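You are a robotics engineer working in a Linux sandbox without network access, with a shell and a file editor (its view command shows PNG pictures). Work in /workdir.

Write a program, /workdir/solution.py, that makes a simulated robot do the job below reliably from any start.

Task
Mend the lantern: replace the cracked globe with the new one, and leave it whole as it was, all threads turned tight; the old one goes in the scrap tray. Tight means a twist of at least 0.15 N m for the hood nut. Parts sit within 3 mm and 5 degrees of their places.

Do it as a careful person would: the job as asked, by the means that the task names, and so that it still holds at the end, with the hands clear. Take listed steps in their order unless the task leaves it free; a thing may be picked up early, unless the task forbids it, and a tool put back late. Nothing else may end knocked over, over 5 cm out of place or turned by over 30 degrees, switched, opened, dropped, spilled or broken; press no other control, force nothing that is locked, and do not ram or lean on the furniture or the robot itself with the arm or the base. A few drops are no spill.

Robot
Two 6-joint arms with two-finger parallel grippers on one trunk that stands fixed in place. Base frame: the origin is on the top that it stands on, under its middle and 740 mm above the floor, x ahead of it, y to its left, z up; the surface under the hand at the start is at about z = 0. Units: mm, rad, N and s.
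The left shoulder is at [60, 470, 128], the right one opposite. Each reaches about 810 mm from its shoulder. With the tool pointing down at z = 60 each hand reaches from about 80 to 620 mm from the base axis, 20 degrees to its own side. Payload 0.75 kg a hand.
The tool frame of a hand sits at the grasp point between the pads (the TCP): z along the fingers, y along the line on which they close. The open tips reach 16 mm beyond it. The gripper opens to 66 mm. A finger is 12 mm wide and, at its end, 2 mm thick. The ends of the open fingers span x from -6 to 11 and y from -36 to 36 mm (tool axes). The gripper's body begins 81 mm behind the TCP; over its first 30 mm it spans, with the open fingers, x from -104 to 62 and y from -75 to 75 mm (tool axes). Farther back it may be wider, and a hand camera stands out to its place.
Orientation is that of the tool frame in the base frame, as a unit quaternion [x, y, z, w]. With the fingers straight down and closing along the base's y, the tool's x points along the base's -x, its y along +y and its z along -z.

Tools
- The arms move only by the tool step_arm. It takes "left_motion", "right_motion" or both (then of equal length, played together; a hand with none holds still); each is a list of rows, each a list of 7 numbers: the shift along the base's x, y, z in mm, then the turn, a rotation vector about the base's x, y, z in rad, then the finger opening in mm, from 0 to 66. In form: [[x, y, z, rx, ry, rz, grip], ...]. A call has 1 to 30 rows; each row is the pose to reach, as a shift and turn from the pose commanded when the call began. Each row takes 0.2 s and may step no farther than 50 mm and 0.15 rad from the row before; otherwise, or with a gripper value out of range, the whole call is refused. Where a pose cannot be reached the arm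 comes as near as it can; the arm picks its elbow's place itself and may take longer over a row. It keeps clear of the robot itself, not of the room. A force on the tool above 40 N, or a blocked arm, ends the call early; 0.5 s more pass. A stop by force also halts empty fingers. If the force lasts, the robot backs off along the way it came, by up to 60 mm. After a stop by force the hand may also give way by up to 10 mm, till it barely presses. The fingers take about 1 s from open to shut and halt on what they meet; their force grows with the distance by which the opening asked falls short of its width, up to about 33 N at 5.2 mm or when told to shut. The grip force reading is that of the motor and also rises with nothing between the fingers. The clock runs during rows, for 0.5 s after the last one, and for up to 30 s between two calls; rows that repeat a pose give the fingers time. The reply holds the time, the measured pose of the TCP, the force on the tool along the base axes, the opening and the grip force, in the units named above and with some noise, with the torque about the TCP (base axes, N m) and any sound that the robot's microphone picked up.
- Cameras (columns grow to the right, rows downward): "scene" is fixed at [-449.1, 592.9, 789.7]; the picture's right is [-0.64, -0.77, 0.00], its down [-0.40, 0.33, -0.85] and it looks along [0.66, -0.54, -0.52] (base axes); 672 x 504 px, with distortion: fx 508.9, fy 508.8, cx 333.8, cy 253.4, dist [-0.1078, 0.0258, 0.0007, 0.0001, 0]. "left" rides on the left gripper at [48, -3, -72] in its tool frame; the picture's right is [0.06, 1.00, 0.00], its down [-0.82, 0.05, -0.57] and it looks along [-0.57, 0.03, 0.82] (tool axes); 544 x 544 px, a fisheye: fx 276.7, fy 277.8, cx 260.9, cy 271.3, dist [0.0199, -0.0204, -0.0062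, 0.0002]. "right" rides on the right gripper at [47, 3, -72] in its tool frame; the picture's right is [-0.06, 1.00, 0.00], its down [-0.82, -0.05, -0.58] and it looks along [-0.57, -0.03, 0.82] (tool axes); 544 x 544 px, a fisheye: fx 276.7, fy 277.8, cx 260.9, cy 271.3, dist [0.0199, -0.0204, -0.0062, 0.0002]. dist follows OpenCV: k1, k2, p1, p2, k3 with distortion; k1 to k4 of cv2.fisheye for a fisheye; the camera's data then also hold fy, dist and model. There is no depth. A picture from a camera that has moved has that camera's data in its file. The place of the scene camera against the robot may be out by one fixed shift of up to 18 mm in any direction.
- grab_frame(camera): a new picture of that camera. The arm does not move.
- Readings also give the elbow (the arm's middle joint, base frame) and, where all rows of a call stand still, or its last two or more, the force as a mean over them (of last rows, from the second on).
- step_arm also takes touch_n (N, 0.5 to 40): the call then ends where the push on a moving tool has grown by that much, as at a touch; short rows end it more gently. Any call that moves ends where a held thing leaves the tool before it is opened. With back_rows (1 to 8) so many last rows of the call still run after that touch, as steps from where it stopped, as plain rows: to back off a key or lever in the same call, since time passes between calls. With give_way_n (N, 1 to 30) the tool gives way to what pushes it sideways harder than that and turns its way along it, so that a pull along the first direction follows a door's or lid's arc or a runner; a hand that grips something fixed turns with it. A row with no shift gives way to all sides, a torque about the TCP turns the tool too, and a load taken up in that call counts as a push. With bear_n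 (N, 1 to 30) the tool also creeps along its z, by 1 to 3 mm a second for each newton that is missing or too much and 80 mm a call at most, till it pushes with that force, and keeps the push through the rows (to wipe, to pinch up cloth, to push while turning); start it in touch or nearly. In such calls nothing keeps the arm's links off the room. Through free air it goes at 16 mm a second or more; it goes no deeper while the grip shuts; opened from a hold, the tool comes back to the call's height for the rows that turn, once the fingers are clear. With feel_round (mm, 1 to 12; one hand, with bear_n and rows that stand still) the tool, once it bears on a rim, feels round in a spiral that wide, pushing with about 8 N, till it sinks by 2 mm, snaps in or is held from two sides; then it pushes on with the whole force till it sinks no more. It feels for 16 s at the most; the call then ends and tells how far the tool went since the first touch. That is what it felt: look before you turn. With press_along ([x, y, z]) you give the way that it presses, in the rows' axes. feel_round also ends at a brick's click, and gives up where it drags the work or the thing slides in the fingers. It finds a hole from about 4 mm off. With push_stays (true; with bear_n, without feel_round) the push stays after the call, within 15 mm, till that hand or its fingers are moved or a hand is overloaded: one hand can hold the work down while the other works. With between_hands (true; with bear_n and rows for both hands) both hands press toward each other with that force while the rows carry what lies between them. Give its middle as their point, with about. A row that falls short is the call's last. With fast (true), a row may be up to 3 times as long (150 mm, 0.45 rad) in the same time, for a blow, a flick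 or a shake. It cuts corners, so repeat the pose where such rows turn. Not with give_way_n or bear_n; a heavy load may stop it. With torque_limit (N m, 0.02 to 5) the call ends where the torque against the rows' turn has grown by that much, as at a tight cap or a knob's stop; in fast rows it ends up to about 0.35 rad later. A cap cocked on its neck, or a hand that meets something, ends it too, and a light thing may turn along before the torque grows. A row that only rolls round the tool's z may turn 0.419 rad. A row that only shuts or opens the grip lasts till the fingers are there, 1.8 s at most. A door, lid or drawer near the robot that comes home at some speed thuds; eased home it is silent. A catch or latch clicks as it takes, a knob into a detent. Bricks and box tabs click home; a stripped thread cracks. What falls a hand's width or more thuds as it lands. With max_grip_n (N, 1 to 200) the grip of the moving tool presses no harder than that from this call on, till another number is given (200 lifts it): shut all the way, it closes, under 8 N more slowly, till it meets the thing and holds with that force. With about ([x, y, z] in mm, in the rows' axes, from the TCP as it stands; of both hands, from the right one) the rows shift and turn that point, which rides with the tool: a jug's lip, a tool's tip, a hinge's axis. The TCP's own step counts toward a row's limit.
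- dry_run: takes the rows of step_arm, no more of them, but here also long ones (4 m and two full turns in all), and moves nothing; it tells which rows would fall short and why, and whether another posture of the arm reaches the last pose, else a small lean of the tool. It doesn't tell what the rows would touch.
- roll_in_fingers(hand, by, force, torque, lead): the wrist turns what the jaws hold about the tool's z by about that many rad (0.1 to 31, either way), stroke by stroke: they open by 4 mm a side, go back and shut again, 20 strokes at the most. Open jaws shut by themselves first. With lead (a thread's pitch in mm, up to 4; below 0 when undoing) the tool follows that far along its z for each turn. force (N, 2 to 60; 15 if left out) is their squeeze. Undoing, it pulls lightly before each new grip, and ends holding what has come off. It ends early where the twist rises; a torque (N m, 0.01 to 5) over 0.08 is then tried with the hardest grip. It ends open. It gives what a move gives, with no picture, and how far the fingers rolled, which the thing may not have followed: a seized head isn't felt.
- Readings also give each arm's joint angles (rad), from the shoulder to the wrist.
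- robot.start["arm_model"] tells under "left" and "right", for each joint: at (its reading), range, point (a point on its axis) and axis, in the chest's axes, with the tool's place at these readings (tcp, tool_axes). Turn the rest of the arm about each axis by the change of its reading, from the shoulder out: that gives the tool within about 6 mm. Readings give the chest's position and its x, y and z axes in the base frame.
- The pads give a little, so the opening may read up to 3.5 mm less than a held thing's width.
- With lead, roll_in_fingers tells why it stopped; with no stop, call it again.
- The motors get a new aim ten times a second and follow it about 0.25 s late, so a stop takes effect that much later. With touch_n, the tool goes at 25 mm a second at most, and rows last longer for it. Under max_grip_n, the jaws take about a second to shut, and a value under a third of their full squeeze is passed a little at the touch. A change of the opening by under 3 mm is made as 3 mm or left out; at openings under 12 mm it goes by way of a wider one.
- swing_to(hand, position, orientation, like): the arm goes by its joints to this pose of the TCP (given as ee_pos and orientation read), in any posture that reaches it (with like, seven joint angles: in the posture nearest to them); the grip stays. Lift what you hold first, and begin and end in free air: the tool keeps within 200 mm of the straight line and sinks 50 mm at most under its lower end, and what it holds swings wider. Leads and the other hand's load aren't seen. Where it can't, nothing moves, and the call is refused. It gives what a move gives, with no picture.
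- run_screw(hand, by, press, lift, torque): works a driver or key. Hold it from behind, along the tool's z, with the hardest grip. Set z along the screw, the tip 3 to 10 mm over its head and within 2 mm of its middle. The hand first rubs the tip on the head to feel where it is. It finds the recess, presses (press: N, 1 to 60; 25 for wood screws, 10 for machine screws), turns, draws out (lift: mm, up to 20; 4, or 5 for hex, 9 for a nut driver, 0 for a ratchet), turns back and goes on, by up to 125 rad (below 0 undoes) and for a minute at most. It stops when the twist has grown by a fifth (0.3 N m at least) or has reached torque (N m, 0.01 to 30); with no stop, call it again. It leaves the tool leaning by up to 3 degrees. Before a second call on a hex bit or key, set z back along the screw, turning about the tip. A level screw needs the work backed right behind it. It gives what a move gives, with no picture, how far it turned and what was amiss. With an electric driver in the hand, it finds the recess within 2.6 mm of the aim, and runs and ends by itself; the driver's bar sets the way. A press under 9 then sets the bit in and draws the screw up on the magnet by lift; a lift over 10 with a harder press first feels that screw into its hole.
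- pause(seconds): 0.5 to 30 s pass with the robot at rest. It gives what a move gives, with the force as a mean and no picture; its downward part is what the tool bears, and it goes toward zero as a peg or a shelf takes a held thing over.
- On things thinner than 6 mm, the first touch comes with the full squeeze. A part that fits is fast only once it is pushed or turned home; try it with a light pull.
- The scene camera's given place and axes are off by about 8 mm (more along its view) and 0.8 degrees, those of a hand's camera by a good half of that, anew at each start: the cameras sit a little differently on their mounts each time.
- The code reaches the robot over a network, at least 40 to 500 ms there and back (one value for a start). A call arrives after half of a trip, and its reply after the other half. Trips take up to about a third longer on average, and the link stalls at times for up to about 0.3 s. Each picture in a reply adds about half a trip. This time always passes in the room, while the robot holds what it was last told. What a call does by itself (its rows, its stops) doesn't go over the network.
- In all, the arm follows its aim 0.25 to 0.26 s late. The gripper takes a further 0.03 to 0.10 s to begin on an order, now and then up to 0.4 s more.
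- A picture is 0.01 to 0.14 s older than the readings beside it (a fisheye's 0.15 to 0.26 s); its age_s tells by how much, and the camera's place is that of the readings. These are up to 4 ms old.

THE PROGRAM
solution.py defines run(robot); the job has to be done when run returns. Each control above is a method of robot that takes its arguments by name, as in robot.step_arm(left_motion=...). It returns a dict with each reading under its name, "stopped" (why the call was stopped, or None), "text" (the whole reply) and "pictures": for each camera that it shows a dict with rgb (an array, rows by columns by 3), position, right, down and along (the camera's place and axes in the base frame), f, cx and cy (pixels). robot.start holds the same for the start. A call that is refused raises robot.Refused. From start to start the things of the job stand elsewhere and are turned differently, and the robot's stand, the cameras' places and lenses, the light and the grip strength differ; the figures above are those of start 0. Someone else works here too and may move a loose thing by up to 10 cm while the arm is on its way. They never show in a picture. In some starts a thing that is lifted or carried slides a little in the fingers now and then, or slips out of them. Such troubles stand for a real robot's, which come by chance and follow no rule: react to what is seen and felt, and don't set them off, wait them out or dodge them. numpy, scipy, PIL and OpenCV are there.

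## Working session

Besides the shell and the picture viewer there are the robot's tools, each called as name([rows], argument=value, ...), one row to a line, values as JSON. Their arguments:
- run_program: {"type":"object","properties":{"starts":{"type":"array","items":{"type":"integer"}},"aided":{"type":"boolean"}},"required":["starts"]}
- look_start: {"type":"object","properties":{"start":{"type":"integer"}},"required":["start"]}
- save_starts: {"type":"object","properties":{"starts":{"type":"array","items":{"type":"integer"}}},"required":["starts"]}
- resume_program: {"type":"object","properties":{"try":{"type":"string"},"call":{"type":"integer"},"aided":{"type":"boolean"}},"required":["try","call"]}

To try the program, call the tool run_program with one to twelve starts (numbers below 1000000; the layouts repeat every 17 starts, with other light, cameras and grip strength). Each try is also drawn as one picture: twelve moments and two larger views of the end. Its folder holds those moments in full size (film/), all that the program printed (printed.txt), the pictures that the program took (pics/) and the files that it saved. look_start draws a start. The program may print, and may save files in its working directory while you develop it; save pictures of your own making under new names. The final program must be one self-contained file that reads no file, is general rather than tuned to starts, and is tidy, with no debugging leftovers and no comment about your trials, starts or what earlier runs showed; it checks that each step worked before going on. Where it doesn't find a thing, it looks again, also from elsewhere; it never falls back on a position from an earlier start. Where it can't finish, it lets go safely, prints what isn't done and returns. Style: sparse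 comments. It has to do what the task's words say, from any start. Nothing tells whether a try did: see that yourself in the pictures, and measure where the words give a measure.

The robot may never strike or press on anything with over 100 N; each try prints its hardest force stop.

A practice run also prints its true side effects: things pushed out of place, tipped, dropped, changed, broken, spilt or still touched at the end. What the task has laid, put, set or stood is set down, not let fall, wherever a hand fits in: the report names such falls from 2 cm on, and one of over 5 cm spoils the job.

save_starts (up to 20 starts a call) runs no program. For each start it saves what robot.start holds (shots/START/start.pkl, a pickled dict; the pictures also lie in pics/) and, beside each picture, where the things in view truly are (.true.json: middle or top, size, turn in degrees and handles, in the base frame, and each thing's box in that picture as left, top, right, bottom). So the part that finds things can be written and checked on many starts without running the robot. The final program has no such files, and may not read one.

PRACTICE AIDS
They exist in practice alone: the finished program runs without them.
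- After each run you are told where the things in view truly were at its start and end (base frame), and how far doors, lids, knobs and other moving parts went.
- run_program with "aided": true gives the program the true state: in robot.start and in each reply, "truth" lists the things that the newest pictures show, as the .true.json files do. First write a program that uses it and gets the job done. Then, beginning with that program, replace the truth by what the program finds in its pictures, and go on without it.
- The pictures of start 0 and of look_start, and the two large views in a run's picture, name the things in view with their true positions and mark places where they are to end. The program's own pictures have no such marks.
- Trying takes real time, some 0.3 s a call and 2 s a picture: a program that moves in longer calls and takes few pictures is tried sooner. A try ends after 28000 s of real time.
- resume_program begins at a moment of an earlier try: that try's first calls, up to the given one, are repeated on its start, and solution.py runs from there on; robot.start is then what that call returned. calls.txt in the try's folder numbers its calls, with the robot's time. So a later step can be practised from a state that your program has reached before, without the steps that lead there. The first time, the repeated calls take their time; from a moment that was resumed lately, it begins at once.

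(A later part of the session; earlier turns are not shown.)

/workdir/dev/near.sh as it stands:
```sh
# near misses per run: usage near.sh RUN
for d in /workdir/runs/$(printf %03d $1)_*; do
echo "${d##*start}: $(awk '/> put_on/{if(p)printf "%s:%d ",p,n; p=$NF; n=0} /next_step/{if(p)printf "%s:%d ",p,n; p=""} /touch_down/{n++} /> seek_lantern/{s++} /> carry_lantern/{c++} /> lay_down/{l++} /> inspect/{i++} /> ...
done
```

```bash
cd /workdir && bash dev/near.sh 081; for s in 160 161 162 163 164 165 166 167 168 169 170 171; do echo "== $s"; grep -E "note_stance|carry_|TROUBLE" runs/081_start$s/trace.txt | cut -c1-150 | tail -6; done
```

```text
/workdir/runs/000_*: 
== 160
 237.2     note_stance 14 turned 10 shift [ 4.3 10.6  0. ]
 240.6     note_stance 14 turned 11 shift [ 4.3 11.   0. ]
 279.6     note_stance 24 turned 8 shift [6.1 9.6 0. ]
 622.2    note_stance 13 turned 12 shift [5.4 8.2 0. ]
 630.4   note_stance 14 turned 12 shift [5.4 8.1 0. ]
 811.5   note_stance 13 turned -4 shift [11.  17.5  0. ]
== 161
 285.6     note_stance 24 turned 2 shift [ 1.7 -1.4  0. ]
 344.1     note_stance 29 turned 0 shift [ 2. -2.  0.]
 761.3    note_stance 18 turned 3 shift [ 1.6 -1.   0. ]
 769.3   note_stance 18 turned 4 shift [ 1.7 -1.2  0. ]
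 778.0   note_stance 26 turned 2 shift [ 1.6 -1.2  0. ]
1038.0   note_stance 25 turned -2 shift [3.7 2.6 0. ]
== 162
 662.0   note_stance 14 turned 3 shift [6.  2.9 0. ]
 669.9   note_stance 14 turned 4 shift [6.1 2.9 0. ]
 686.4    note_stance 14 turned 5 shift [6.4 3.2 0. ]
 695.5   note_stance 15 turned 4 shift [6.3 3.  0. ]
 705.9   note_stance 13 turned 5 shift [6.4 3.  0. ]
 929.6   note_stance 21 turned -9 shift [5.  3.8 0. ]
== 163
 233.5     note_stance 23 turned 6 shift [0.5 0.  0. ]
 276.8     note_stance 28 turned 3 shift [ 0.5 -1.1  0. ]
 605.0    note_stance 24 turned 6 shift [-0.7 -0.3  0. ]
 615.2   note_stance 23 turned 7 shift [-0.8 -0.4  0. ]
 624.8   note_stance 24 turned 7 shift [-0.6 -0.4  0. ]
 831.3   note_stance 19 turned 5 shift [-1.9  0.   0. ]
== 164
 254.1     note_stance 27 turned 2 shift [3. 1. 0.]
 381.7     !! TROUBLE the new globe is no longer where it was
 573.9    note_stance 20 turned 1 shift [3.9 1.3 0. ]
 579.9   note_stance 20 turned 1 shift [3.9 1.1 0. ]
 583.3   note_stance 20 turned 2 shift [3.9 1.  0. ]
 763.0   note_stance 21 turned -3 shift [5.2 4.4 0. ]
== 165
 258.2     note_stance 25 turned 3 shift [8.8 3.5 0. ]
 264.5     note_stance 26 turned 3 shift [8.9 3.6 0. ]
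 313.4     note_stance 28 turned 4 shift [9.5 3.1 0. ]
 683.3    note_stance 25 turned 4 shift [7.9 3.3 0. ]
 692.3   note_stance 25 turned 4 shift [7.8 3.1 0. ]
 918.2   note_stance 19 turned -3 shift [11.8  7.7  0. ]
== 166
 674.8    note_stance 26 turned 0 shift [ 2.  -2.6  0. ]
 680.9   note_stance 27 turned 0 shift [ 2.1 -2.5  0. ]
 684.0   note_stance 26 turned 1 shift [ 2.1 -2.6  0. ]
 698.7    note_stance 26 turned 1 shift [ 2.  -2.8  0. ]
 704.7   note_stance 24 turned 0 shift [ 2.2 -2.5  0. ]
 877.8   note_stance 15 turned -7 shift [5.6 1.7 0. ]
== 167
 750.6   note_stance 18 turned 1 shift [ -5.4 -28.6   0. ]
 985.5   note_stance 13 turned -19 shift [ -4.6 -30.6   0. ]
 985.5 next_step CK 575 carry_back 
 985.5 > carry_back 
 985.5  > carry_lantern [ 4.6 30.6  0. ] 0.33 
1010.0   note_stance 13 turned -1 shift [ 3.3 -2.5  0. ]
== 168
 780.6    note_stance 13 turned 4 shift [-1.6 -6.4  0. ]
 787.9   note_stance 12 turned 5 shift [-1.7 -6.2  0. ]
 791.7   note_stance 13 turned 5 shift [-1.8 -6.3  0. ]
 815.3    note_stance 13 turned 5 shift [-1.9 -6.4  0. ]
 825.4   note_stance 13 turned 5 shift [-1.9 -6.4  0. ]
1046.7   note_stance 14 turned -3 shift [ -2.6 -10.5   0. ]
== 169
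 681.6   note_stance 12 turned 31 shift [-10.   -5.3   0. ]
 688.7   note_stance 12 turned 30 shift [-10.2  -5.5   0. ]
 710.7    note_stance 12 turned 29 shift [-10.1  -5.6   0. ]
 716.5   note_stance 13 turned 30 shift [-10.1  -5.5   0. ]
 725.9   note_stance 12 turned 30 shift [-10.   -5.4   0. ]
 934.1   note_stance 13 turned 6 shift [ -2.2 -15.5   0. ]
== 170
  69.3    note_stance 25 turned -0 shift [-0.1  0.1  0. ]
 281.3     note_stance 18 turned 5 shift [ 0.2 -2.6  0. ]
 334.1     note_stance 25 turned 2 shift [ 0.6 -2.7  0. ]
 758.9    note_stance 17 turned 4 shift [-0.2 -3.2  0. ]
 771.8   note_stance 17 turned 5 shift [-0.1 -3.3  0. ]
1001.0   note_stance 16 turned 2 shift [-2.8 -7.6  0. ]
== 171
 839.4    note_stance 15 turned 6 shift [-0.8 -3.   0. ]
 849.1   note_stance 15 turned 6 shift [-0.7 -3.1  0. ]
 868.4    note_stance 15 turned 6 shift [-0.7 -3.3  0. ]
 876.0   note_stance 15 turned 7 shift [-0.7 -3.2  0. ]
 886.8   note_stance 16 turned 7 shift [-0.7 -3.2  0. ]
1121.0   note_stance 12 turned 1 shift [-0.8 -6.7  0. ]dev/near.sh: line 2: printf: 081: invalid octal number
awk: fatal: cannot open file `/workdir/runs/000_*/trace.txt' for reading: No such file or directory
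```

View /workdir/runs/081_start167/film.png

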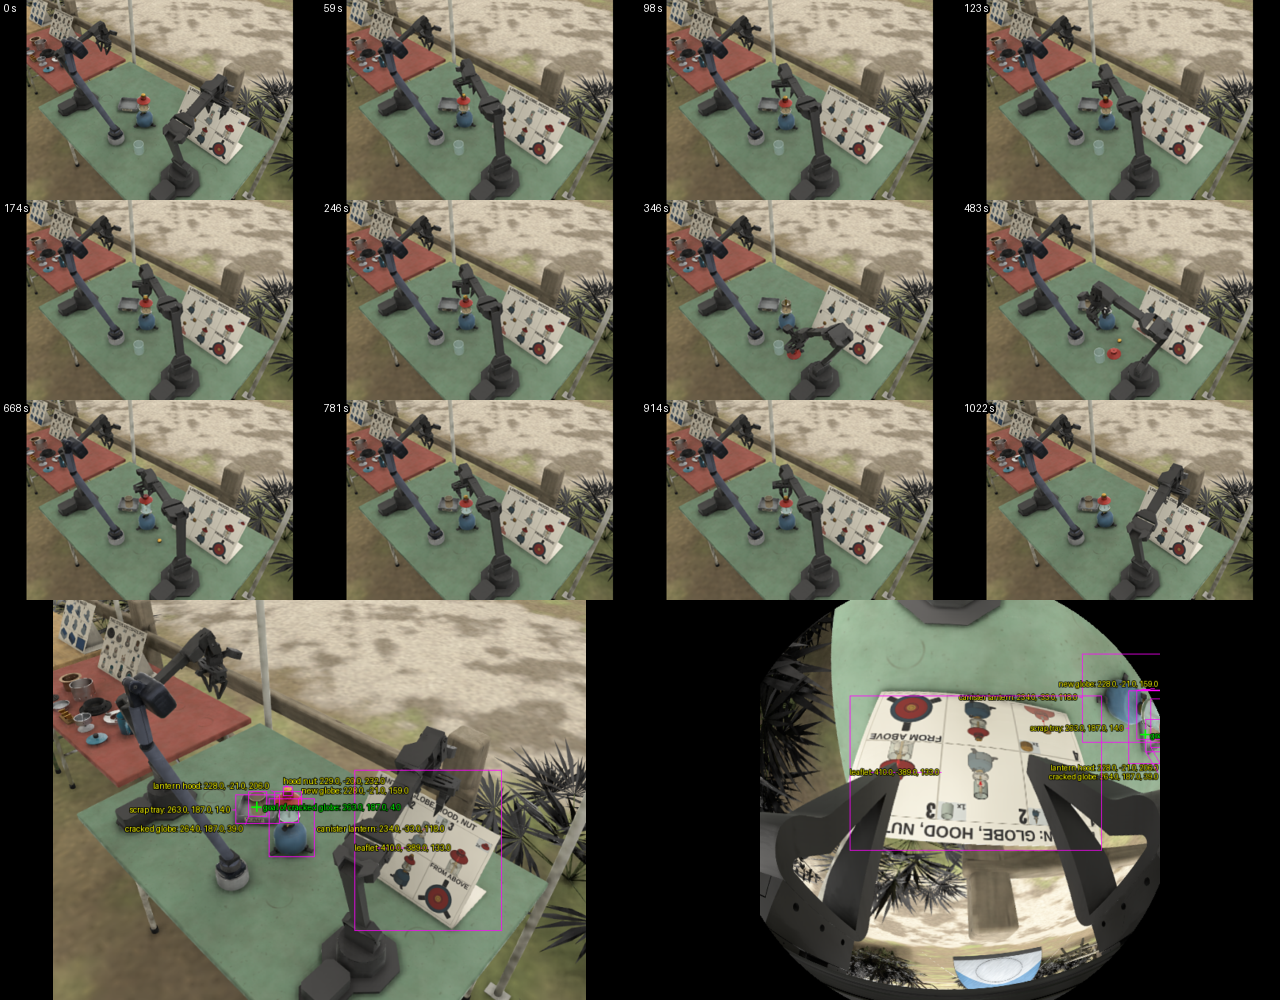

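```bash
cd /workdir && cp -r src dev/src_081 && bash dev/near.sh 81; cat src/b_arm.py
```

```text
160: globe:1 hood:1 nut:1 seek 0 carry 0 laydown 0 inspect 0 grips 17 survey 1 stops 0
161: globe:1 hood:1 nut:1 seek 0 carry 0 laydown 0 inspect 0 grips 18 survey 1 stops 0
162: globe:1 hood:1 nut:3 seek 0 carry 0 laydown 0 inspect 0 grips 18 survey 1 stops 0
163: globe:1 hood:1 nut:1 seek 0 carry 0 laydown 0 inspect 0 grips 18 survey 1 stops 0
164: globe:1 hood:1 nut:1 seek 0 carry 0 laydown 0 inspect 1 grips 18 survey 1 stops 0
165: globe:1 hood:1 nut:1 seek 0 carry 0 laydown 0 inspect 0 grips 18 survey 1 stops 0
166: globe:1 hood:1 nut:5 seek 0 carry 0 laydown 0 inspect 0 grips 17 survey 1 stops 0
167: globe:1 hood:1 nut:1 seek 0 carry 2 laydown 0 inspect 1 grips 19 survey 1 stops 0
168: globe:1 hood:1 nut:5 seek 0 carry 0 laydown 0 inspect 0 grips 18 survey 1 stops 0
169: globe:1 hood:1 nut:5 seek 0 carry 0 laydown 0 inspect 0 grips 18 survey 1 stops 0
170: globe:1 hood:1 nut:1 seek 0 carry 0 laydown 0 inspect 0 grips 17 survey 1 stops 0
171: globe:1 hood:1 nut:5 seek 0 carry 0 laydown 0 inspect 0 grips 17 survey 1 stops 0


# ---------------------------------------------------------------- arms

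SAFE_HEIGHT, SLANT_HEIGHT, PINCH = 305.0, 135.0, 6.0


class Trouble(Exception):
    """A step did not work."""


def upright_tilt(axis):
    """The tilt at which an unrolled hand holds a part upright, from the part's axis in the tool frame."""
    return np.arctan2(-axis[0], -axis[2])


class Arm:
    """One arm. A pose is the grasp point, the tool's tilt away from the shoulder (0 is down), its roll and its lean."""

    def __init__(self, robot, side):
        self.robot, self.side = robot, side
        model = robot.start["arm_model"][side]
        joints = np.array(model["point"], float)
        self.shoulder = joints[1] + robot.start["chest position"]
        self.upper, self.fore = norm(joints[3] - joints[1]), norm(joints[5] - joints[3])
        self.hand = norm(model["tcp"] - joints[5])
        self.slack, self.rise, self.lantern = np.zeros(3), 0.0, np.zeros(3)
        self.doubt = np.diag([4.0, 4, 4, 8, 1000, 1000]) ** 2
        self.trim, self.twist, self.up = np.zeros(3), np.zeros(3), UP
        self.grip, self.part, self.hold = 66.0, None, None
        self.take_reading(robot.start)
        self.sighted_from = self.reading
        self.restart()
        point, tool = self.reading
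        self.aim = (point + 6.5 * UP, turn(turn_onto(tool[:, 2], -UP)) @ tool)

        picture = robot.start["pictures"][side]
        self.lens, self.gains = Fisheye(picture), np.ones(3, np.float32)
        axes = Rotation.from_matrix(np.column_stack([picture[k] for k in ("right", "down", "along")])).as_matrix()
        self.mount = (self.reading[1].T @ axes, (picture["position"] - self.reading[0]) @ self.reading[1])

    def take_reading(self, reply):
        self.reply = reply
        self.reading = (np.array(reply[self.side + "_ee_pos"], float),
                        Rotation.from_quat(reply[self.side + "_orientation"]).as_matrix())
        self.gap = reply[self.side + "_finger_gap"]
        self.push, self.torque = reply[self.side + "_ft_force"][2], reply[self.side + "_wrist_torque"][2]

    def restart(self):
        """Takes the measured pose as the commanded one."""
        self.aim = self.reading
        point, tool = self.pose
        self.goal = (point, *self.angles_of(point, tool))

    def out(self, point):
        return unit((point - self.shoulder) * FLAT)

    def basis(self, point):
        """Away from the shoulder, across, up."""
        return np.column_stack([self.out(point), np.cross(UP, self.out(point)), UP])

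    def station(self, distance, heading, height):
        """A point by its distance from the shoulder and its heading, turned from ahead toward the other arm."""
        sideways = -np.sign(self.shoulder[1]) * np.sin(heading)
        return self.shoulder * FLAT + [distance * np.cos(heading), distance * sideways, height]

    def along(self, point, tilt, lean):
        return self.basis(point) @ [np.sin(tilt) * np.cos(lean), np.sin(lean), -np.cos(tilt) * np.cos(lean)]

    def tool_frame(self, point, tilt, roll=0.0, lean=0.0):
        along, across = self.along(point, tilt, lean), self.along(point, tilt, lean + np.pi / 2)
        return np.column_stack([np.cross(across, along), across, along]) @ turn(UP * roll)

    def angles_of(self, point, tool):
        out, across, up = tool[:, 2] @ self.basis(point)
        tilt, lean = np.arctan2(out, -up), np.arcsin(across)
        return tilt, turn_vector(self.tool_frame(point, tilt, 0, lean).T @ tool)[2], lean

    def links(self, point, tilt, lean=0.0):
        """Elbow and wrist."""
        wrist = point - self.hand * self.along(point, tilt, lean)
        span = norm(wrist - self.shoulder)
        bend = np.arccos(np.clip((self.upper ** 2 + span ** 2 - self.fore ** 2) / (2 * self.upper * span), -1, 1))
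        elbow = self.shoulder + self.upper * turn(np.cross(self.out(point), UP) * bend) @ unit(wrist - self.shoulder)
        return elbow, wrist

    def sag(self, point, tilt):
        """How far above a point the hand has to be sent."""
        return 0.06 * (norm(self.links(point, tilt)[1] - self.shoulder) - 280) - self.rise

    def posture(self, point, tilt):
        """How far the wrist is from the shoulder, and how much it is bent."""
        elbow, wrist = self.links(point + UP * self.sag(point, tilt), tilt + self.slack[0])
        span, forearm, out = wrist - self.shoulder, wrist - elbow, self.out(point)
        return norm(span) * (span @ out > 95), np.arctan2(forearm @ out, -forearm[2]) - tilt - self.slack[0]

    def reaches(self, point, tilt):
        span, bend = self.posture(point, tilt)
        return 150 < span < self.upper + self.fore - 15 and 0.06 < bend < 2.1

    def clearance(self, point, tilt, lean=0.0):
        """How near the middle of the forearm and hand comes to the lantern's tip."""
        elbow, wrist = self.links(point, tilt, lean)
        line = np.vstack([np.linspace(elbow, wrist, 60), np.linspace(wrist, point, 40)])
        return norm(line - self.lantern - UP * np.minimum(line[:, 2:], ROD_TOP), axis=1).min()

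    def slack_axes(self, point, tool):
        """The axes about which the hand may be turned against its readings: pitch, forearm, tool."""
        elbow, wrist = self.links(point, *self.angles_of(point, tool)[::2])
        return np.column_stack([np.cross(UP, self.out(point)), unit(wrist - elbow), tool[:, 2]])

    def corrected(self, point, tool):
        return point + UP * self.rise, turn(self.slack_axes(point, tool) @ self.slack) @ tool

    @property
    def pose(self):
        return self.corrected(*self.reading)

    def take_bearing(self, view, fit):
        """Kalman update of slack, rise and the lantern's place from one sight of it, standing upright on the table."""
        point, tool = view.reading
        top, axis = (fit.foot + 200 * fit.axis - view.tcp) @ view.tool, fit.axis @ view.tool
        axes = self.slack_axes(point, tool)

        def residual(x):
            frame = turn(axes @ x[:3] * DEG) @ tool
            return np.r_[point + frame @ top + [-x[4], -x[5], x[3] - 200], (frame @ axis)[:2] / DEG]

        moved = norm(point - self.sighted_from[0]) + 200 * norm(tool[:, 2] - self.sighted_from[1][:, 2])
        self.sighted_from = view.reading
        self.doubt += np.diag([0.1, 0.1, 0.1, 0.3, 0.3, 0.3] + moved * np.array([3, 3, 2, 15, 10, 10]) / 1000) ** 2
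        x = np.r_[self.slack / DEG, self.rise, self.lantern[:2]]
        r = residual(x)
        if norm(r[:2]) > 6:
            self.doubt[4:, 4:] += np.eye(2) * norm(r[:2]) ** 2
        slopes = np.column_stack([(residual(x + 0.01 * e) - r) / 0.01 for e in np.eye(6)])
        noise = np.diag([0.3, 0.3, 0.6, 0.4, 0.4] + (norm(top) / 100) ** 2 * np.array([0.5, 0.5, 0.7, 0.08, 0.08])) ** 2
        gain = self.doubt @ slopes.T @ np.linalg.inv(slopes @ self.doubt @ slopes.T + noise)
        x, self.doubt = x - gain @ r, self.doubt - gain @ slopes @ self.doubt
        self.slack, self.rise, self.lantern = x[:3] * DEG, x[3], np.r_[x[4:], 0]

    def command(self, point, tilt, roll, lean):
        tool = self.tool_frame(point, tilt, roll, lean)
        tool = turn(self.slack_axes(point, tool) @ (self.twist - self.slack)) @ tool
        point = point + UP * self.sag(point, tilt) + self.basis(point) @ self.trim
        span = point - self.hand * tool[:, 2] - self.shoulder
        return point - unit(span) * max(0, norm(span) + 6 - self.upper - self.fore), tool

    def row(self, point, tool):
        return [*(point - self.aim[0]).tolist(), *turn_vector(tool @ self.aim[1].T).tolist(), self.grip]

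    def play(self, aims, largest_turn=0.13, **options):
        """Sends the hand through these commanded poses. Returns why it was stopped, if it was."""
        steps, last = [], self.aim
        for point, tool in aims:
            shift, swing = point - last[0], turn_vector(tool @ last[1].T)
            count = int(max(norm(shift) / 45, norm(swing) / largest_turn)) + 1
            steps += [(last[0] + shift * f, turn(swing * f) @ last[1]) for f in np.arange(1, count + 1) / count]
            last = point, tool
        while steps:
            rows = []
            for row in (self.row(*step) for step in steps[:30]):
                if rows and norm(np.subtract(row, rows[-1])[3:6]) > 0.5:
                    break
                rows.append(row)
            self.take_reading(self.robot.step_arm(**{self.side + "_motion": rows}, **options))
            self.aim, steps = steps[len(rows) - 1], steps[len(rows):]
            if self.reply["stopped"]:
                self.restart()
                return self.reply["stopped"]
            if "out of reach" in self.reply["text"] and norm(self.aim[0] - self.reading[0]) > 30:
                self.restart()
                self.aim = self.command(*self.goal)
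                return "out of reach"
        return None

    def follow(self, goals, **options):
        self.goal = goals[-1]
        stop = self.play([self.command(*goal) for goal in goals], **options)
        if self.lost_part:
            raise Trouble(f"the {self.part.name} slipped out of the {self.side} hand")
        if stop:
            raise Trouble(f"the {self.side} arm was stopped: {stop}")

    def path(self, start, end):
        """An eased swing round the shoulder from one pose to another."""
        def polar(point, *angles):
            x, y, _ = point - self.shoulder
            return np.array([np.hypot(x, y), np.arctan2(y, x), point[2], *angles])

        a, b = polar(*start), polar(*end)
        count = int(max(norm(end[0] - start[0]) / 28, norm((b - a)[[1, 3, 4, 5]]) / 0.08)) + 2
        poses = [a + (b - a) * (1 - np.cos(np.pi * k / count)) / 2 for k in range(1, count + 1)]
        return [(self.shoulder * FLAT + [d * np.cos(h), d * np.sin(h), z], *angles) for d, h, z, *angles in poses]

    def tilt_for(self, point, tilt):
        """That tilt, or the nearest with which the point is in reach."""
        tilts = tilt + np.arange(-80, 81, 2) * DEG
        tilts = [t for t in tilts if min(tilt, 0) - 0.2 < t < 1.5 and self.reaches(point, t)]
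        if not tilts:
            raise Trouble(f"{point.round()} is out of the {self.side} arm's reach")
        return min(tilts, key=lambda t: abs(t - tilt))

    def within_reach(self, point, tilt=0.0, roll=0.0, lean=0.0):
        return point, self.tilt_for(point, tilt), roll, lean

    def move(self, *pose):
        end = self.within_reach(*pose)
        self.follow(self.path(self.goal, end) + [end])

    def raised(self, point, height):
        """The point at that height over a point or, beside the mast, somewhat nearer to the shoulder."""
        inward = 1.5 * max(0, 210 - norm(point[:2])) * (point[0] < 0)
        return point * FLAT + UP * max(point[2], height) - inward * self.out(point)

    def route(self, pose, over):
        """The poses that lead to a pose by way of a height that clears what is in between."""
        end = self.within_reach(*pose)
        if apart(end[0], self.goal[0]) <= 25 and abs(end[2] - self.goal[2]) < 0.5:
            return self.path(self.goal, end) + [end]
        first, second = (self.within_reach(self.raised(point, over), *angles) for point, *angles in (self.goal, end))
        up = self.path(self.goal, first) if norm(first[0] - self.goal[0]) > 0.1 else []
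        across, down = self.path(first, second), self.path(second, end)
        shared = min(4, len(across) // 2, len(down) // 2)
        corner = [(a[0] + d[0] - second[0], a[1] + d[1] - second[1], *a[2:]) for a, d in zip(across[-shared:], down)]
        return up + across[:-shared] + corner + down[shared:] + [end]

    def travel(self, *pose, over=SAFE_HEIGHT):
        self.slant_out()
        self.follow(self.route(pose, over))

    def slant(self, point, angles):
        """The way back along the fingers, per millimetre of height."""
        along = self.along(point, *angles[::2])
        return along / along[2]

    def can_slant_in(self, point, angles, over):
        """Whether the hand can come to a pose along its fingers without meeting the robot itself."""
        heights = np.linspace(SLANT_HEIGHT - point[2], PINCH, 8)
        way_in = [(point + height * self.slant(point, angles), *angles) for height in heights]
        goals = self.route(way_in[0], over)
        rows = np.array([self.row(*self.command(*goal)) for goal in goals[::len(goals) // 22 + 1] + way_in])
        for last, swing in zip(rows[:, 3:6], rows[1:, 3:6]):
            swing -= 2 * np.pi * unit(swing) * (norm(swing - last) > np.pi)
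        return "fall short" not in self.robot.dry_run(**{self.side + "_motion": rows.tolist()})["text"]

    def slant_in(self, point, angles, over, height):
        """Comes toward a pose along the fingers, as far as that height."""
        self.travel(point + (SLANT_HEIGHT - point[2]) * self.slant(point, angles), *angles, over=over)
        self.up = self.slant(point, angles)
        self.plumb(height, 10)

    def slant_out(self):
        try:
            if apart(self.up, UP) > 0.01:
                self.plumb(SLANT_HEIGHT, 10)
        finally:
            self.up = UP

    def settle(self, point, tilt=0.0, roll=0.0, lean=0.0, within=0.6, lead=6.0):
        """Comes to a pose exactly. It always comes in the same way, so that the joints' friction stays the same."""
        aside, frame = point + self.basis(point) @ [lead, lead, 0], self.tool_frame(point, tilt, roll, lean)
        way_in = [aside + 15 * self.up] * 3 + [point + height * self.up for height in (10, 5, 0, 0)]
        for _ in range(4):
            self.follow([(p, tilt, roll, lean) for p in way_in])
            at, tool = self.pose
            off, askew = (point - at) @ self.basis(point), turn_vector(frame @ tool.T)
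            if norm(off[:2]) < within and abs(off[2]) < 2.5 + within and norm(askew[:2]) < 0.8 * DEG:
                return
            axes = self.slack_axes(at, tool)
            self.trim = (self.trim + off * [0.9, 0.8, 0.7]).clip(-15, 15)
            untwist = np.linalg.solve(axes.T @ axes + 0.1 * np.eye(3), axes.T @ askew)
            self.twist = (self.twist + untwist).clip(-0.08, 0.08)

    def nudge(self, point):
        """A small correction toward a point, without leaving it."""
        aimed, *angles = self.goal
        self.trim = (self.trim + 0.7 * (aimed - self.pose[0]) @ self.basis(point)).clip(-15, 15)
        self.follow([(point, *angles)] * 2)

    def plumb(self, height, pace=5.0):
        """Goes up or down, along the slant after slant_in. Returns how far above that height the hand ends."""
        point, *angles = self.goal
        heights = np.linspace(point[2], height, int(abs(height - point[2]) / pace) + 2)
        self.follow([(point + (z - point[2]) * self.up, *angles) for z in [*heights[1:], height]])
        return self.pose[0][2] - height

    def sink_to(self, height):
        """Goes down until the hand itself is at that height."""
        lag = self.plumb(height + 3) + 3
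        if lag > 1.5:
            self.plumb(self.goal[0][2] - min(lag, 12))

    def touch_down(self, height):
        """Lowers the held part in small steps until it rests on something, which is expected at that height.
        A part that seems to sink well below it is being pushed up between the fingers."""
        lag = free = self.plumb(self.goal[0][2] - 4, 2)
        idle = self.push
        while lag - free < 16:
            before, lag = lag, self.plumb(self.goal[0][2] - 3, 2)
            above = self.load.foot[2] - height
            held_up = lag - free > (3.5 if above < 5 else 8) and (lag - before > 1.8 or above < 0)
            if held_up or self.push - idle > (9 if above > -3 else 5) or above < -12:
                return True
            free = min(free + 0.3, lag)
        return False

    def draw(self, height):
        """A long way straight up or down, steering back to the line after each stretch."""
        stretch, rising, trim = 10, height > self.goal[0][2], self.trim.copy()
        self.trim[0] += 2 * rising
        while abs(height - self.goal[0][2]) > 0.1:
            self.plumb(self.goal[0][2] + np.clip(height - self.goal[0][2], -stretch, stretch), stretch / 4)
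            point = self.goal[0]
            self.trim[0] = np.clip(self.trim[0] + 0.8 * (point - self.pose[0]) @ self.out(point), -15, 15)
            stretch = min(2 * stretch, 32)
        if rising:
            self.trim = trim

    def roll(self, angle, pace=0.4):
        """Rolls the wrist alone."""
        point, tilt, start, lean = self.goal
        rolls = np.linspace(0, angle - start, int(abs(angle - start) / pace) + 2)[1:]
        self.goal = (point, tilt, angle, lean)
        if stop := self.play([(self.aim[0], self.aim[1] @ turn(UP * r)) for r in rolls], 0.41):
            raise Trouble(f"the {self.side} wrist was stopped: {stop}")

    def shut(self, force):
        self.grip = 0.0
        self.play([self.aim], max_grip_n=force)
        return self.gap

    def open(self, gap=66.0):
        if self.grip != gap:
            self.grip, self.part = float(gap), None
            self.play([self.aim])

    def look(self):
        return View(self, self.robot.grab_frame(camera=self.side)["pictures"][self.side])

    def grasp(self, part, place):
        """Shuts on a part that is at that place."""
        point, tool = self.pose
        if abs(self.shut(part.force) - part.width) > 5:
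            self.open(part.opening)
            raise Trouble(f"the {part.name} is not between the fingers")
        axis = place.axis @ tool
        axis = unit(axis * ([0, 1, 0] if abs(axis[1]) > 0.7 else [1, 0, 1]))
        self.part, self.hold = part, Place((part.middle(place) - point) @ tool * [1, 0, 1] - axis * part.top / 2, axis)

    @property
    def lost_part(self):
        return self.part and self.gap < self.part.width - 8

    @property
    def load(self):
        """Where the held part is."""
        point, tool = self.pose
        return Place(point + tool @ self.hold.foot, tool @ unit(self.hold.axis))

    def carrying(self, foot):
        """The grasp point and tilt with which the held part stands upright at foot."""
        point, tilt = foot, upright_tilt(self.hold.axis)
        for _ in range(3):
            point = foot - self.tool_frame(point, tilt) @ self.hold.foot
        return point, tilt
```

```bash
cd /workdir && for r in 72 74 79 80; do bash dev/near.sh $r | awk '{printf "%s %s %s %s | ", $1,$2,$3,$4}'; echo; done; cat dev/po.py; python3 dev/po.py 81.166:nut 81.168:nut 81.169:nut 81.171:nut 81.162:nut 2>&1 | cut -c1-200 | head -70
```

```text
112: globe:1 hood:1 nut:1 | 113: globe:1 hood:1 nut:5 | 114: globe:1 hood:3 nut:1 | 115: globe:1 hood:1 nut:1 | 116: globe:1 hood:1 nut:1 | 117: globe:1 hood:1 nut:1 | 118: globe:3 hood:1 nut:1 | 119: globe:1 hood:1 nut:1 | 120: globe:1 hood:1 nut:1 | 121: globe:1 hood:1 nut:1 | 122: globe:1 hood:1 nut:1 | 123: globe:1 globe:0 globe:0 | 
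124: globe:1 hood:1 nut:1 | 125: globe:1 hood:1 nut:1 | 126: globe:1 hood:1 nut:1 | 127: globe:1 hood:1 nut:1 | 128: globe:1 hood:1 nut:1 | 129: globe:1 hood:5 nut:2 | 130: globe:1 hood:1 nut:2 | 131: globe:1 hood:5 nut:1 | 132: globe:1 hood:1 nut:2 | 133: globe:1 hood:1 nut:1 | 134: globe:1 hood:1 nut:1 | 135: globe:1 hood:1 nut:1 | 
136: globe:1 hood:1 nut:1 | 137: globe:1 hood:1 nut:1 | 138: globe:1 hood:1 nut:1 | 139: globe:1 hood:1 nut:1 | 140: globe:1 hood:0 hood:1 | 141: globe:1 hood:1 nut:3 | 142: globe:1 hood:1 nut:1 | 143: globe:1 hood:1 nut:5 | 144: globe:1 hood:1 nut:1 | 145: globe:1 hood:1 nut:1 | 146: globe:1 hood:1 nut:1 | 147: globe:1 hood:1 nut:1 | 
148: globe:1 hood:1 nut:0 | 149: globe:1 hood:1 nut:1 | 150: globe:1 hood:1 nut:1 | 151: globe:1 hood:1 nut:1 | 152: globe:1 hood:1 nut:5 | 153: globe:1 hood:1 nut:1 | 154: globe:1 hood:1 nut:1 | 155: globe:1 hood:1 nut:1 | 156: globe:1 hood:1 nut:1 | 157: globe:1 hood:1 nut:1 | 158: globe:1 hood:1 nut:1 | 159: globe:1 hood:1 nut:1 | 
import re,sys,glob
for a in sys.argv[1:]:
    r,part=a.split(':'); n,s=r.split('.'); L=open(f'/workdir/runs/{int(n):03d}_start{s}/trace.txt').read().split('\n'); on=False; print(a)
    for i,l in enumerate(L):
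        if '> put_on' in l: on=part in l
        if 'next_step' in l: on=False
        if on and 'touch_down' in l:
            pre=[x for x in L[:i] if 'check_hold' in x][-1]; post=[x for x in L[i:] if 'check_hold' in x][0]; tb=[x for x in L[:i] if 'take_bearing' in x][-1]
            f=lambda x:re.sub(r' +',' ',x).replace('[ ','[').replace(' ]',']')
            print('  ',f(l).strip()[:70],'|',f(pre).split('check_hold')[1].split(' hold')[0],'| after',f(post).split('check_hold')[1].split(' hold')[0][:40],'|',f(tb).split('take_bearing')[1].split('lantern')[0])
81.166:nut
   625.3 touch_down True foot [171.6 -46.2 237.4] lantern [171.8 -44.7] |  v60 Fit([170. -46.4 249.] tilt[2.4 3.9] [0. 0.54] n28) | after  v61 Fit([172.7 -44.5 236.] tilt[-0.5 -6 |  r slack [2.1 1.7 1
   645.9 touch_down True foot [169.5 -47.1 235.6] lantern [172.3 -44.8] |  v64 Fit([169.8 -45.6 244.8] tilt[1.1 -0.3] [0. 0.51] n27) | after  v65 Fit([169.9 -46.1 234.5] tilt[0.5 -0 |  r slack [2.1 1.
   669.2 touch_down True foot [173.9 -46.4 235.1] lantern [171.8 -44.9] |  v69 Fit([173.5 -45.7 244.5] tilt[2.2 -1.9] [0. 0.54] n28) | after  v70 Fit([174.4 -45.9 234.5] tilt[0.9 -2 |  r slack [2.1 1.
   693.0 touch_down True foot [171.6 -48.3 235.5] lantern [172.1 -44.6] |  v74 Fit([171.2 -47.7 245.6] tilt[1.7 -0.7] [0. 0.58] n31) | after  v75 Fit([171.7 -48.1 235.2] tilt[1.4 -1 |  r slack [2. 1.7
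   716.3 touch_down True foot [170.7 -44.4 227.4] lantern [172.2 -44.6] |  v78 Fit([171.6 -42.4 245.9] tilt[1.4 -0.5] [0. 0.56] n29) | after  v79 Fit([171.2 -43.3 225.8] tilt[0.9 0. |  r slack [2. 1.7
81.168:nut
   710.4 touch_down True foot [258.9 -147. 235.7] lantern [259.1 -145.8] |  v58 Fit([258.9 -146.5 247.] tilt[0.4 -0.8] [0. 0.54] n26) | after  v59 Fit([259.3 -147.1 235.3] tilt[-2.1  |  r slack [1.5 -
   747.5 touch_down True foot [256.5 -146.6 234.4] lantern [259.1 -145.8] |  v63 Fit([257.1 -145.4 245.3] tilt[0.3 2.1] [0. 0.53] n26) | after  v64 Fit([256.8 -146.4 233.7] tilt[-1.1  |  r slack [1.5 
   773.9 touch_down True foot [261.6 -147.9 234.7] lantern [259.1 -145.8] |  v67 Fit([260.6 -147.4 244.5] tilt[-1.9 -0.4] [0. 0.56] n27) | after  v68 Fit([261.3 -148. 235.] tilt[-2.1 -2 |  r slack [1.
   808.5 touch_down True foot [257.3 -149.3 234.3] lantern [259.1 -145.8] |  v72 Fit([258.4 -148.1 244.5] tilt[0.4 1.9] [0. 0.54] n26) | after  v73 Fit([257. -149.8 235.] tilt[-1.9 -1 |  r slack [1.6 
   837.7 touch_down True foot [259.2 -144.3 226.9] lantern [259. -145.9] |  v76 Fit([258.7 -144.3 245.3] tilt[-0.6 1.5] [0. 0.57] n28) | after  v77 Fit([258.4 -144.7 227.7] tilt[1.4 - |  r slack [1.6 
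81.169:nut
   601.7 touch_down True foot [214. -73.4 239.9] lantern [214.9 -72.7] |  v57 Fit([216.4 -70. 242.7] tilt[3.3 5.2] [0. 0.6] n26) | after  v58 Fit([215.9 -70.9 235.7] tilt[2.5 3. |  r slack [-0.3 -3.5 
   628.4 touch_down True foot [212.6 -74.3 235.6] lantern [214.9 -72.8] |  v61 Fit([213. -72.7 245.3] tilt[1.3 -0.5] [0. 0.63] n27) | after  v62 Fit([213. -73.7 234.9] tilt[1. -0.4 |  r slack [-0.3 -3
   664.3 touch_down True foot [216.1 -74.9 235.6] lantern [214.8 -73.] |  v66 Fit([216. -75.5 246.9] tilt[1.2 -0.8] [0. 0.63] n26) | after  v67 Fit([216.4 -74.4 235.] tilt[0.9 -0. |  r slack [-0.3 -3.
   705.1 touch_down True foot [214.6 -76.7 235.2] lantern [214.7 -72.9] |  v71 Fit([213.9 -75. 247.6] tilt[1.6 0.3] [0. 0.6] n26) | after  v72 Fit([214.5 -76.8 235.2] tilt[0.3 -1 |  r slack [-0.3 -3.6
   743.9 touch_down True foot [214. -72.7 227.4] lantern [214.9 -72.8] |  v76 Fit([213.9 -72.3 245.6] tilt[1.1 -0.4] [0. 0.63] n27) | after  v77 Fit([214.1 -72.4 227.2] tilt[0.7 -1 |  r slack [-0.3 -3
81.171:nut
   749.8 touch_down True foot [254.4 -49.6 235.3] lantern [254.4 -47.6] |  v58 Fit([253.5 -48.9 246.6] tilt[0.4 0.5] [0. 0.63] n27) | after  v59 Fit([254.7 -49. 235.] tilt[-1.3 -2. |  r slack [-0.4 1.
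   782.9 touch_down True foot [252.8 -48.5 234.9] lantern [254.6 -47.8] |  v63 Fit([252.5 -47.4 245.5] tilt[0.2 -1.1] [0. 0.61] n27) | after  v64 Fit([253. -48.4 234.9] tilt[-0.9 -2 |  r slack [-0.4 1
   832.3 touch_down True foot [256.1 -48.9 234.6] lantern [254.4 -47.7] |  v68 Fit([255.4 -48.8 245.8] tilt[-0.1 0.1] [0. 0.64] n28) | after  v69 Fit([256. -49.1 234.8] tilt[-0.4 -1 |  r slack [-0.4 1
   861.4 touch_down True foot [253.4 -51.2 235.3] lantern [254.2 -47.8] |  v72 Fit([253.4 -50.4 246.] tilt[-0.3 -0.1] [0. 0.61] n27) | after  v73 Fit([253.8 -50.4 234.7] tilt[-0.7 - |  r slack [-0.4 1
   909.9 touch_down True foot [253.4 -47.2 227.8] lantern [254.2 -47.8] |  v77 Fit([252.9 -45.1 247.6] tilt[-0.6 -0.3] [0. 0.61] n27) | after  v78 Fit([253.8 -46.6 227.2] tilt[-0.7 - |  r slack [-0.4 
81.162:nut
   645.9 touch_down True foot [158.7 -94.4 234.2] lantern [159. -92.5] |  v57 Fit([158.7 -92.6 247.2] tilt[-0.3 -0.6] [0. 0.57] n24) | after  v58 Fit([158.4 -94.2 234.8] tilt[1. -2. |  r slack [-1.3 -
   679.9 touch_down True foot [157.2 -92.3 236.9] lantern [159.1 -92.3] |  v62 Fit([157. -92.4 246.1] tilt[0.3 -2.3] [0. 0.55] n23) | after  v63 Fit([157.1 -92.5 237.3] tilt[0.1 -4 |  r slack [-1.3 -0
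   717.5 touch_down True foot [160.5 -94.4 230.5] lantern [159.4 -92.2] |  v67 Fit([161. -93.9 247.] tilt[-3.2 -0.5] [0. 0.55] n23) | after  v68 Fit([153.6 -112.9 264.6] tilt[-3.4  |  r slack [-1.3 -0
```

```bash
cd /workdir && cat src/a_see.py | head -330
```

```text
"""Mends the lantern: nut and hood off, cracked globe into the scrap tray, new globe in, hood and nut on.

All parts are round, so each is placed by fitting its outline in the hand cameras' pictures. The arms are
soft: contact is told from how far a hand trails its command. Units are mm, rad and N.
"""
from collections import Counter, namedtuple
from contextlib import suppress
from dataclasses import dataclass
from functools import partial
from itertools import chain, islice, product

import cv2
import numpy as np
from scipy import ndimage
from scipy.spatial.transform import Rotation

UP = np.array([0.0, 0.0, 1.0])
FLAT = np.array([1.0, 1.0, 0.0])
DEG = np.pi / 180
norm = np.linalg.norm


def unit(v):
    return v / (norm(v, axis=-1, keepdims=True) + 1e-12)


def turn(vector):
    return Rotation.from_rotvec(vector).as_matrix()


def turn_vector(matrix):
    return Rotation.from_matrix(matrix).as_rotvec()


def turn_onto(a, b):
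    """Shortest turn that takes direction a to direction b."""
    axis = np.cross(a, b)
    return unit(axis + [1e-9, 0, 0]) * np.arctan2(norm(axis), a @ b)


def apart(a, b):
    return norm((a - b)[..., :2], axis=-1)


def ramp(x, low, high):
    return np.clip((x - low) / (high - low), 0, 1)


# ---------------------------------------------------------------- colours and shapes

TABLE_COLOUR = np.array([128.0, 162.0, 130.0], np.float32)


def red(c):
    r, g, b = np.moveaxis(c, -1, 0)
    return ramp((r - np.maximum(g, b)) / (r + 15), 0.2, 0.4) * ramp((g - b) / (r - b + 15).clip(15), 0.42, 0.25)


def not_red(c):
    return 1 - red(c)


def brass(c):
    r, g, b = np.moveaxis(c, -1, 0)
    hue = (g - b) / (r - b).clip(15)
    return ramp((r - b) / (r + 15), 0.3, 0.45) * ramp(hue, 0.35, 0.5) * ramp(hue, 1.1, 0.95)


def golden(c):
    return ramp(1 - c[..., 1] / (c[..., 0] + 1), 0.07, 0.15)


def warm(c):
    r, g, b = np.moveaxis(c, -1, 0)
    return ramp((r - b) / (r + 15), 0.15, 0.35)


def sooty(c):
    r, g, b = np.moveaxis(c, -1, 0)
    return ramp((r - b) / (r + 15), 0.02, 0.12)


def not_sooty(c):
    return 1 - sooty(c)


def glassy(c):
    r, g, b = np.moveaxis(c, -1, 0)
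    return ramp((b - g) / (g + 15), -0.175, -0.11)


def blue(c):
    r, g, b = np.moveaxis(c, -1, 0)
    return ramp((b - r) / (b + 15), 0.07, 0.2)


def deep_blue(c):
    r, g, b = np.moveaxis(c, -1, 0)
    return ramp((b - r) / (b + 15), 0.15, 0.3) * ramp((b - g) / (b + 15), 0.04, 0.13)


def green(c):
    r, g, b = np.moveaxis(c, -1, 0)
    return ramp((g - r) / (g + 5), 0.08, 0.14) * ramp((g - b) / (g + 5), 0.07, 0.13) * ramp(g, 60, 85) \
        * ramp((g - b) / (g + 5), 0.42, 0.32)


def grey(c):
    return ramp(np.ptp(c, axis=-1) / (c.max(-1) + 5), 0.16, 0.1) * ramp(c.max(-1), 70, 100)


def shaded(c):
    return ramp(c.max(-1), 150, 110)


def dark(c):
    return ramp(c.max(-1), 125, 90) * ramp(np.ptp(c, axis=-1), 30, 18)


# A convex piece of a round part as (radius, height) points. Its outline is sought as an edge of its colour,
# as a bright line (RIM) or not at all (None). A loose piece may sit a little off the part's axis.
Piece = namedtuple("Piece", "profile colour loose")
RIM = "rim"


def piece(colour, *profile):
    return Piece(np.array(profile, float), colour, False)


def raised(pieces, height, loose=False):
    return [Piece(p.profile + [0, height], p.colour, loose) for p in pieces]


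GLOBE_SEAT, HOOD_SEAT, NUT_SEAT, THREAD_TOP, ROD_TOP = 124.0, 190.0, 222.0, 228.0, 236.0
ROD_WIDTH, TUBE_WIDTH = 6.0, 12.0
CANISTER = [piece(blue, (46, 4), (52, 8), (53.4, 14.5), (53.7, 46), (53, 60), (42.75, 79), (24, 90))]
CUP = [piece(None, (14, 110), (35, 120), (35, 132))]
CUP_RIM = [piece(RIM, (33, 132.3))]
TUBE = [piece(brass, (6, 192), (6, 218))]
HOOD = [piece(red, (42.15, 0.1), (42.1, 1.5), (30, 9), (17.5, 14.8)), piece(red, (17.8, 15), (17.3, 31), (16.4, 32.2))]
NUT = [piece(warm, (7.3, 0), (7.3, 3)), piece(warm, (12.2, 3.6), (12.4, 15), (12, 17.3), (5, 20))]
NUT_CROWN = [piece(brass, (12.2, 16), (12, 17.3), (5, 20))]
GLOBE_RIM = [piece(RIM, (28, 70))]
GLASS, SOOTY_GLASS, CLEAR_GLASS = ([piece(colour, (29, 0), (29, 70))] for colour in (None, sooty, glassy))
CLEAR_GLOBE = CLEAR_GLASS + GLOBE_RIM
BARE_LANTERN = CANISTER + CUP + CUP_RIM + TUBE
SOOTY_LANTERN = BARE_LANTERN + raised(SOOTY_GLASS, GLOBE_SEAT, True)
GLAZED_LANTERN = BARE_LANTERN + raised(GLOBE_RIM, GLOBE_SEAT, True)
HOODED_LANTERN = CANISTER + CUP + raised(GLASS, GLOBE_SEAT) + raised(HOOD, HOOD_SEAT)

# Where a round part is: the middle of its underside, and its axis.
Place = namedtuple("Place", "foot axis")
Fit = namedtuple("Fit", "foot axis shares count")


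def best_of(fits):
    return max(fits, key=lambda fit: fit.count, default=None)


def stands(place):
    return place.axis[2] > 0.8


def extent(pieces):
    """A part's radius and height."""
    return np.vstack([one.profile for one in pieces]).max(0)


def middle_of(pieces, place):
    return place.foot + place.axis * extent(pieces)[1] / 2


def rest_height(pieces, axis):
    """How high the foot lies when a part rests on the table with its axis so."""
    radius, height = np.vstack([one.profile for one in pieces]).T
    return (radius * norm(axis[:2]) - height * axis[2]).max()


def end_for_end(pieces, place):
    return Place(place.foot + place.axis * extent(pieces)[1], -place.axis)


def frame_of(place):
    return turn(turn_onto(UP, place.axis))


def outline(profile, eye):
    """Points on a piece's outline as seen from eye, with their outward normals."""
    angle = np.linspace(0, 2 * np.pi, 96, endpoint=False)
    points = np.vstack([np.column_stack([r * np.cos(angle), r * np.sin(angle), np.full(96, z)]) for r, z in profile])
    middle = points.mean(0)
    seen = (points - eye) @ turn(turn_onto(UP, unit(middle - eye)))
    flat = seen[:, :2] / seen[:, 2:].clip(5)
    order = cv2.convexHull((flat * 1000).astype(np.float32), returnPoints=False).ravel()
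    order = np.append(order, order[0])
    run = np.r_[0, np.cumsum(norm(np.diff(flat[order], axis=0), axis=1))]

    def along(at):
        return np.column_stack([np.interp(at % run[-1], run, points[order, k]) for k in range(3)])

    at = np.linspace(0, run[-1], int(np.clip(run[-1] / 0.012, 24, 160)), endpoint=False)
    spots = along(at)
    normals = unit(np.cross(along(at + 0.002) - along(at - 0.002), spots - eye))
    return spots, normals * np.sign(((spots - middle) * normals).sum(1))[:, None]


def blocked(spots, eye, profile, both_ways=False):
    """Which spots lie behind a piece (or, both ways, in front of it too)."""
    steps = np.arange(-90 if both_ways else 3, 230, 2.0)
    ray = spots[:, None] + unit(eye - spots)[:, None] * steps[:, None]
    radius, height = np.hypot(ray[..., 0], ray[..., 1]), ray[..., 2]
    inside = (height > profile[0, 1] - 1) & (height < profile[-1, 1] + 1)
    return (inside & (radius < np.interp(height, profile[:, 1], profile[:, 0]) + 1.5)).any(1)


# ---------------------------------------------------------------- pictures

def strips(image, pixels, normals, reach):
    """Colours along each normal, every half pixel."""
    offsets = np.arange(-reach - 5, reach + 5.01, 0.5)
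    total = 0
    for side in (-1, 0, 1):
        at = (pixels + side * normals[:, ::-1] * [1, -1])[:, None] + normals[:, None] * offsets[:, None]
        total = total + cv2.remap(image, at.astype(np.float32), None, cv2.INTER_LINEAR)
    return offsets, total / 3


def peaks(signal, near, offsets):
    """Offset and height of each row's peak close to the given index."""
    rows = np.arange(len(signal))
    at = near + signal[rows[:, None], near[:, None] + np.arange(-3, 4)].argmax(1) - 3
    before, top, after = (signal[rows, at + k] for k in (-1, 0, 1))
    fine = 0.25 * (before - after) / np.minimum(before - 2 * top + after, -1e-6)
    return offsets[at] + fine.clip(-0.5, 0.5), np.where((top >= before) & (top >= after), top, 0)


def find_edges(image, pixels, normals, reach, colour):
    offsets, colours = strips(image, pixels, normals, reach)
    rows = np.arange(len(pixels))
    if colour is RIM:
        light = colours.min(2)
        smooth = ndimage.gaussian_filter1d(light, 2, axis=1)
        score = smooth[:, 10:-10] - np.maximum(smooth[:, 3:-17], smooth[:, 17:-3])
        best = score.argmax(1)
        shift, height = peaks(-ndimage.gaussian_filter1d(light, 3, axis=1, order=2), best + 10, offsets)
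        found = (score[rows, best] > 5) & (height > 0)
    else:
        match = ndimage.uniform_filter1d(colour(colours), 5, axis=1)
        step = match[:, 5:-15] - match[:, 15:-5]
        if colour is sooty:
            colours = 480 * colours / (colours.sum(2, keepdims=True) + 30)
        slope = ndimage.gaussian_filter1d(colours, 1.6, axis=1, order=1)
        best = (step * np.sqrt(norm(slope, axis=2)[:, 10:-10])).argmax(1)
        change = unit(colours[rows, best + 15] - colours[rows, best + 5])
        shift, height = peaks((slope * change[:, None]).sum(2), best + 10, offsets)
        found = (step[rows, best] > 0.45) & (height > 2)
    return pixels + normals * shift[:, None], found


def robust_step(residual, x, spread, scale, first=False):
    """One Gauss-Newton step that discounts outliers, with x held to zero within spread."""
    r = residual(x)
    slopes = np.column_stack([(residual(x + 0.01 * e) - r) / 0.01 for e in np.eye(len(x))])
    weights = 1 / (1 + (r / ((6 if first else 2) * scale)) ** 2) / scale ** 2
    prior = np.diag(1 / np.square(spread))
    return x - np.linalg.solve(slopes.T @ (slopes * weights[:, None]) + prior, slopes.T @ (weights * r) + prior @ x)


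class Fisheye:
    def __init__(self, picture):
        self.focal = np.array([picture["f"], picture.get("fy", picture["f"])])
        self.middle = np.array([picture["cx"], picture["cy"]])
        self.poly = np.r_[np.array(picture["dist"])[3::-1], 1]

    def pixels(self, points):
        off = np.hypot(points[..., 0], points[..., 1]) + 1e-9
        angle = np.arctan2(off, points[..., 2]).clip(0, 1.4)
        return points[..., :2] * (angle * np.polyval(self.poly, angle ** 2) / off)[..., None] * self.focal + self.middle

    def rays(self, pixels):
        flat = (pixels - self.middle) / self.focal
        bent = norm(flat, axis=-1) + 1e-9
        angle = bent
        for _ in range(10):
            angle = np.minimum(bent / np.polyval(self.poly, angle ** 2), 1.4)
        return np.concatenate([flat * (np.sin(angle) / bent)[..., None], np.cos(angle)[..., None]], -1)


def finger_corners(gap, side):
    """Corners of a finger's outline in the tool frame: outer edge, tip, inner edge."""
    corners = np.array([(15.16, 14.87, -16.04), (8.93, 2.56, 13.96), (8.93, 0.06, 13.96), (-0.81, 0.06, 13.96),
                        (-22.49, 6.11, -46.04)])
    return (corners + [0, gap / 2, 0]) * [1, side, 1]


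def finger_edges(gap):
    points, directions = [], []
    for side in (-1, 1):
        corners = finger_corners(gap, side)
        for start, first, last, count in ((0, 0, 0.9, 14), (2, 0.2, 0.8, 6), (3, 0.06, 1, 20)):
            edge = corners[start + 1] - corners[start]
            points.append(corners[start] + edge * np.linspace(first, last, count)[:, None])
            directions.append(np.tile(-side * unit(edge), (count, 1)))
    return np.vstack(points), np.vstack(directions)


def fit_mount(lens, given, views):
    """The camera's axes and place in the tool frame, from where it sees the fingers."""
    points, directions = finger_edges(views[0].gap)

    def mount(x):
        return given[0] @ turn(x[3:] * DEG), given[1] + x[:3]

    def project(x, at):
        axes, eye = mount(x)
        return lens.pixels((at - eye) @ axes)

    def with_normals(x):
        pixels = project(x, points)
        return pixels, unit(project(x, points + 0.1 * directions) - pixels)[:, ::-1] * [1, -1]

    shade = cv2.GaussianBlur(np.mean([np.minimum(v.image.max(2), 130) for v in views], 0), (0, 0), 2)

    def contrast(x):
        pixels, normals = with_normals(x)
        sides = [ndimage.map_coordinates(shade, (pixels + k * normals).T[::-1], order=1) for k in (3, -3)]
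        return (sides[0] - sides[1])[points[:, 2] > -2].mean()

    across = np.arange(-12, 12.1, 1.5)
    x = max((np.array([a, b, c, 0, 0, 0]) for a in across for b in across for c in range(-20, 21, 5)), key=contrast)
```

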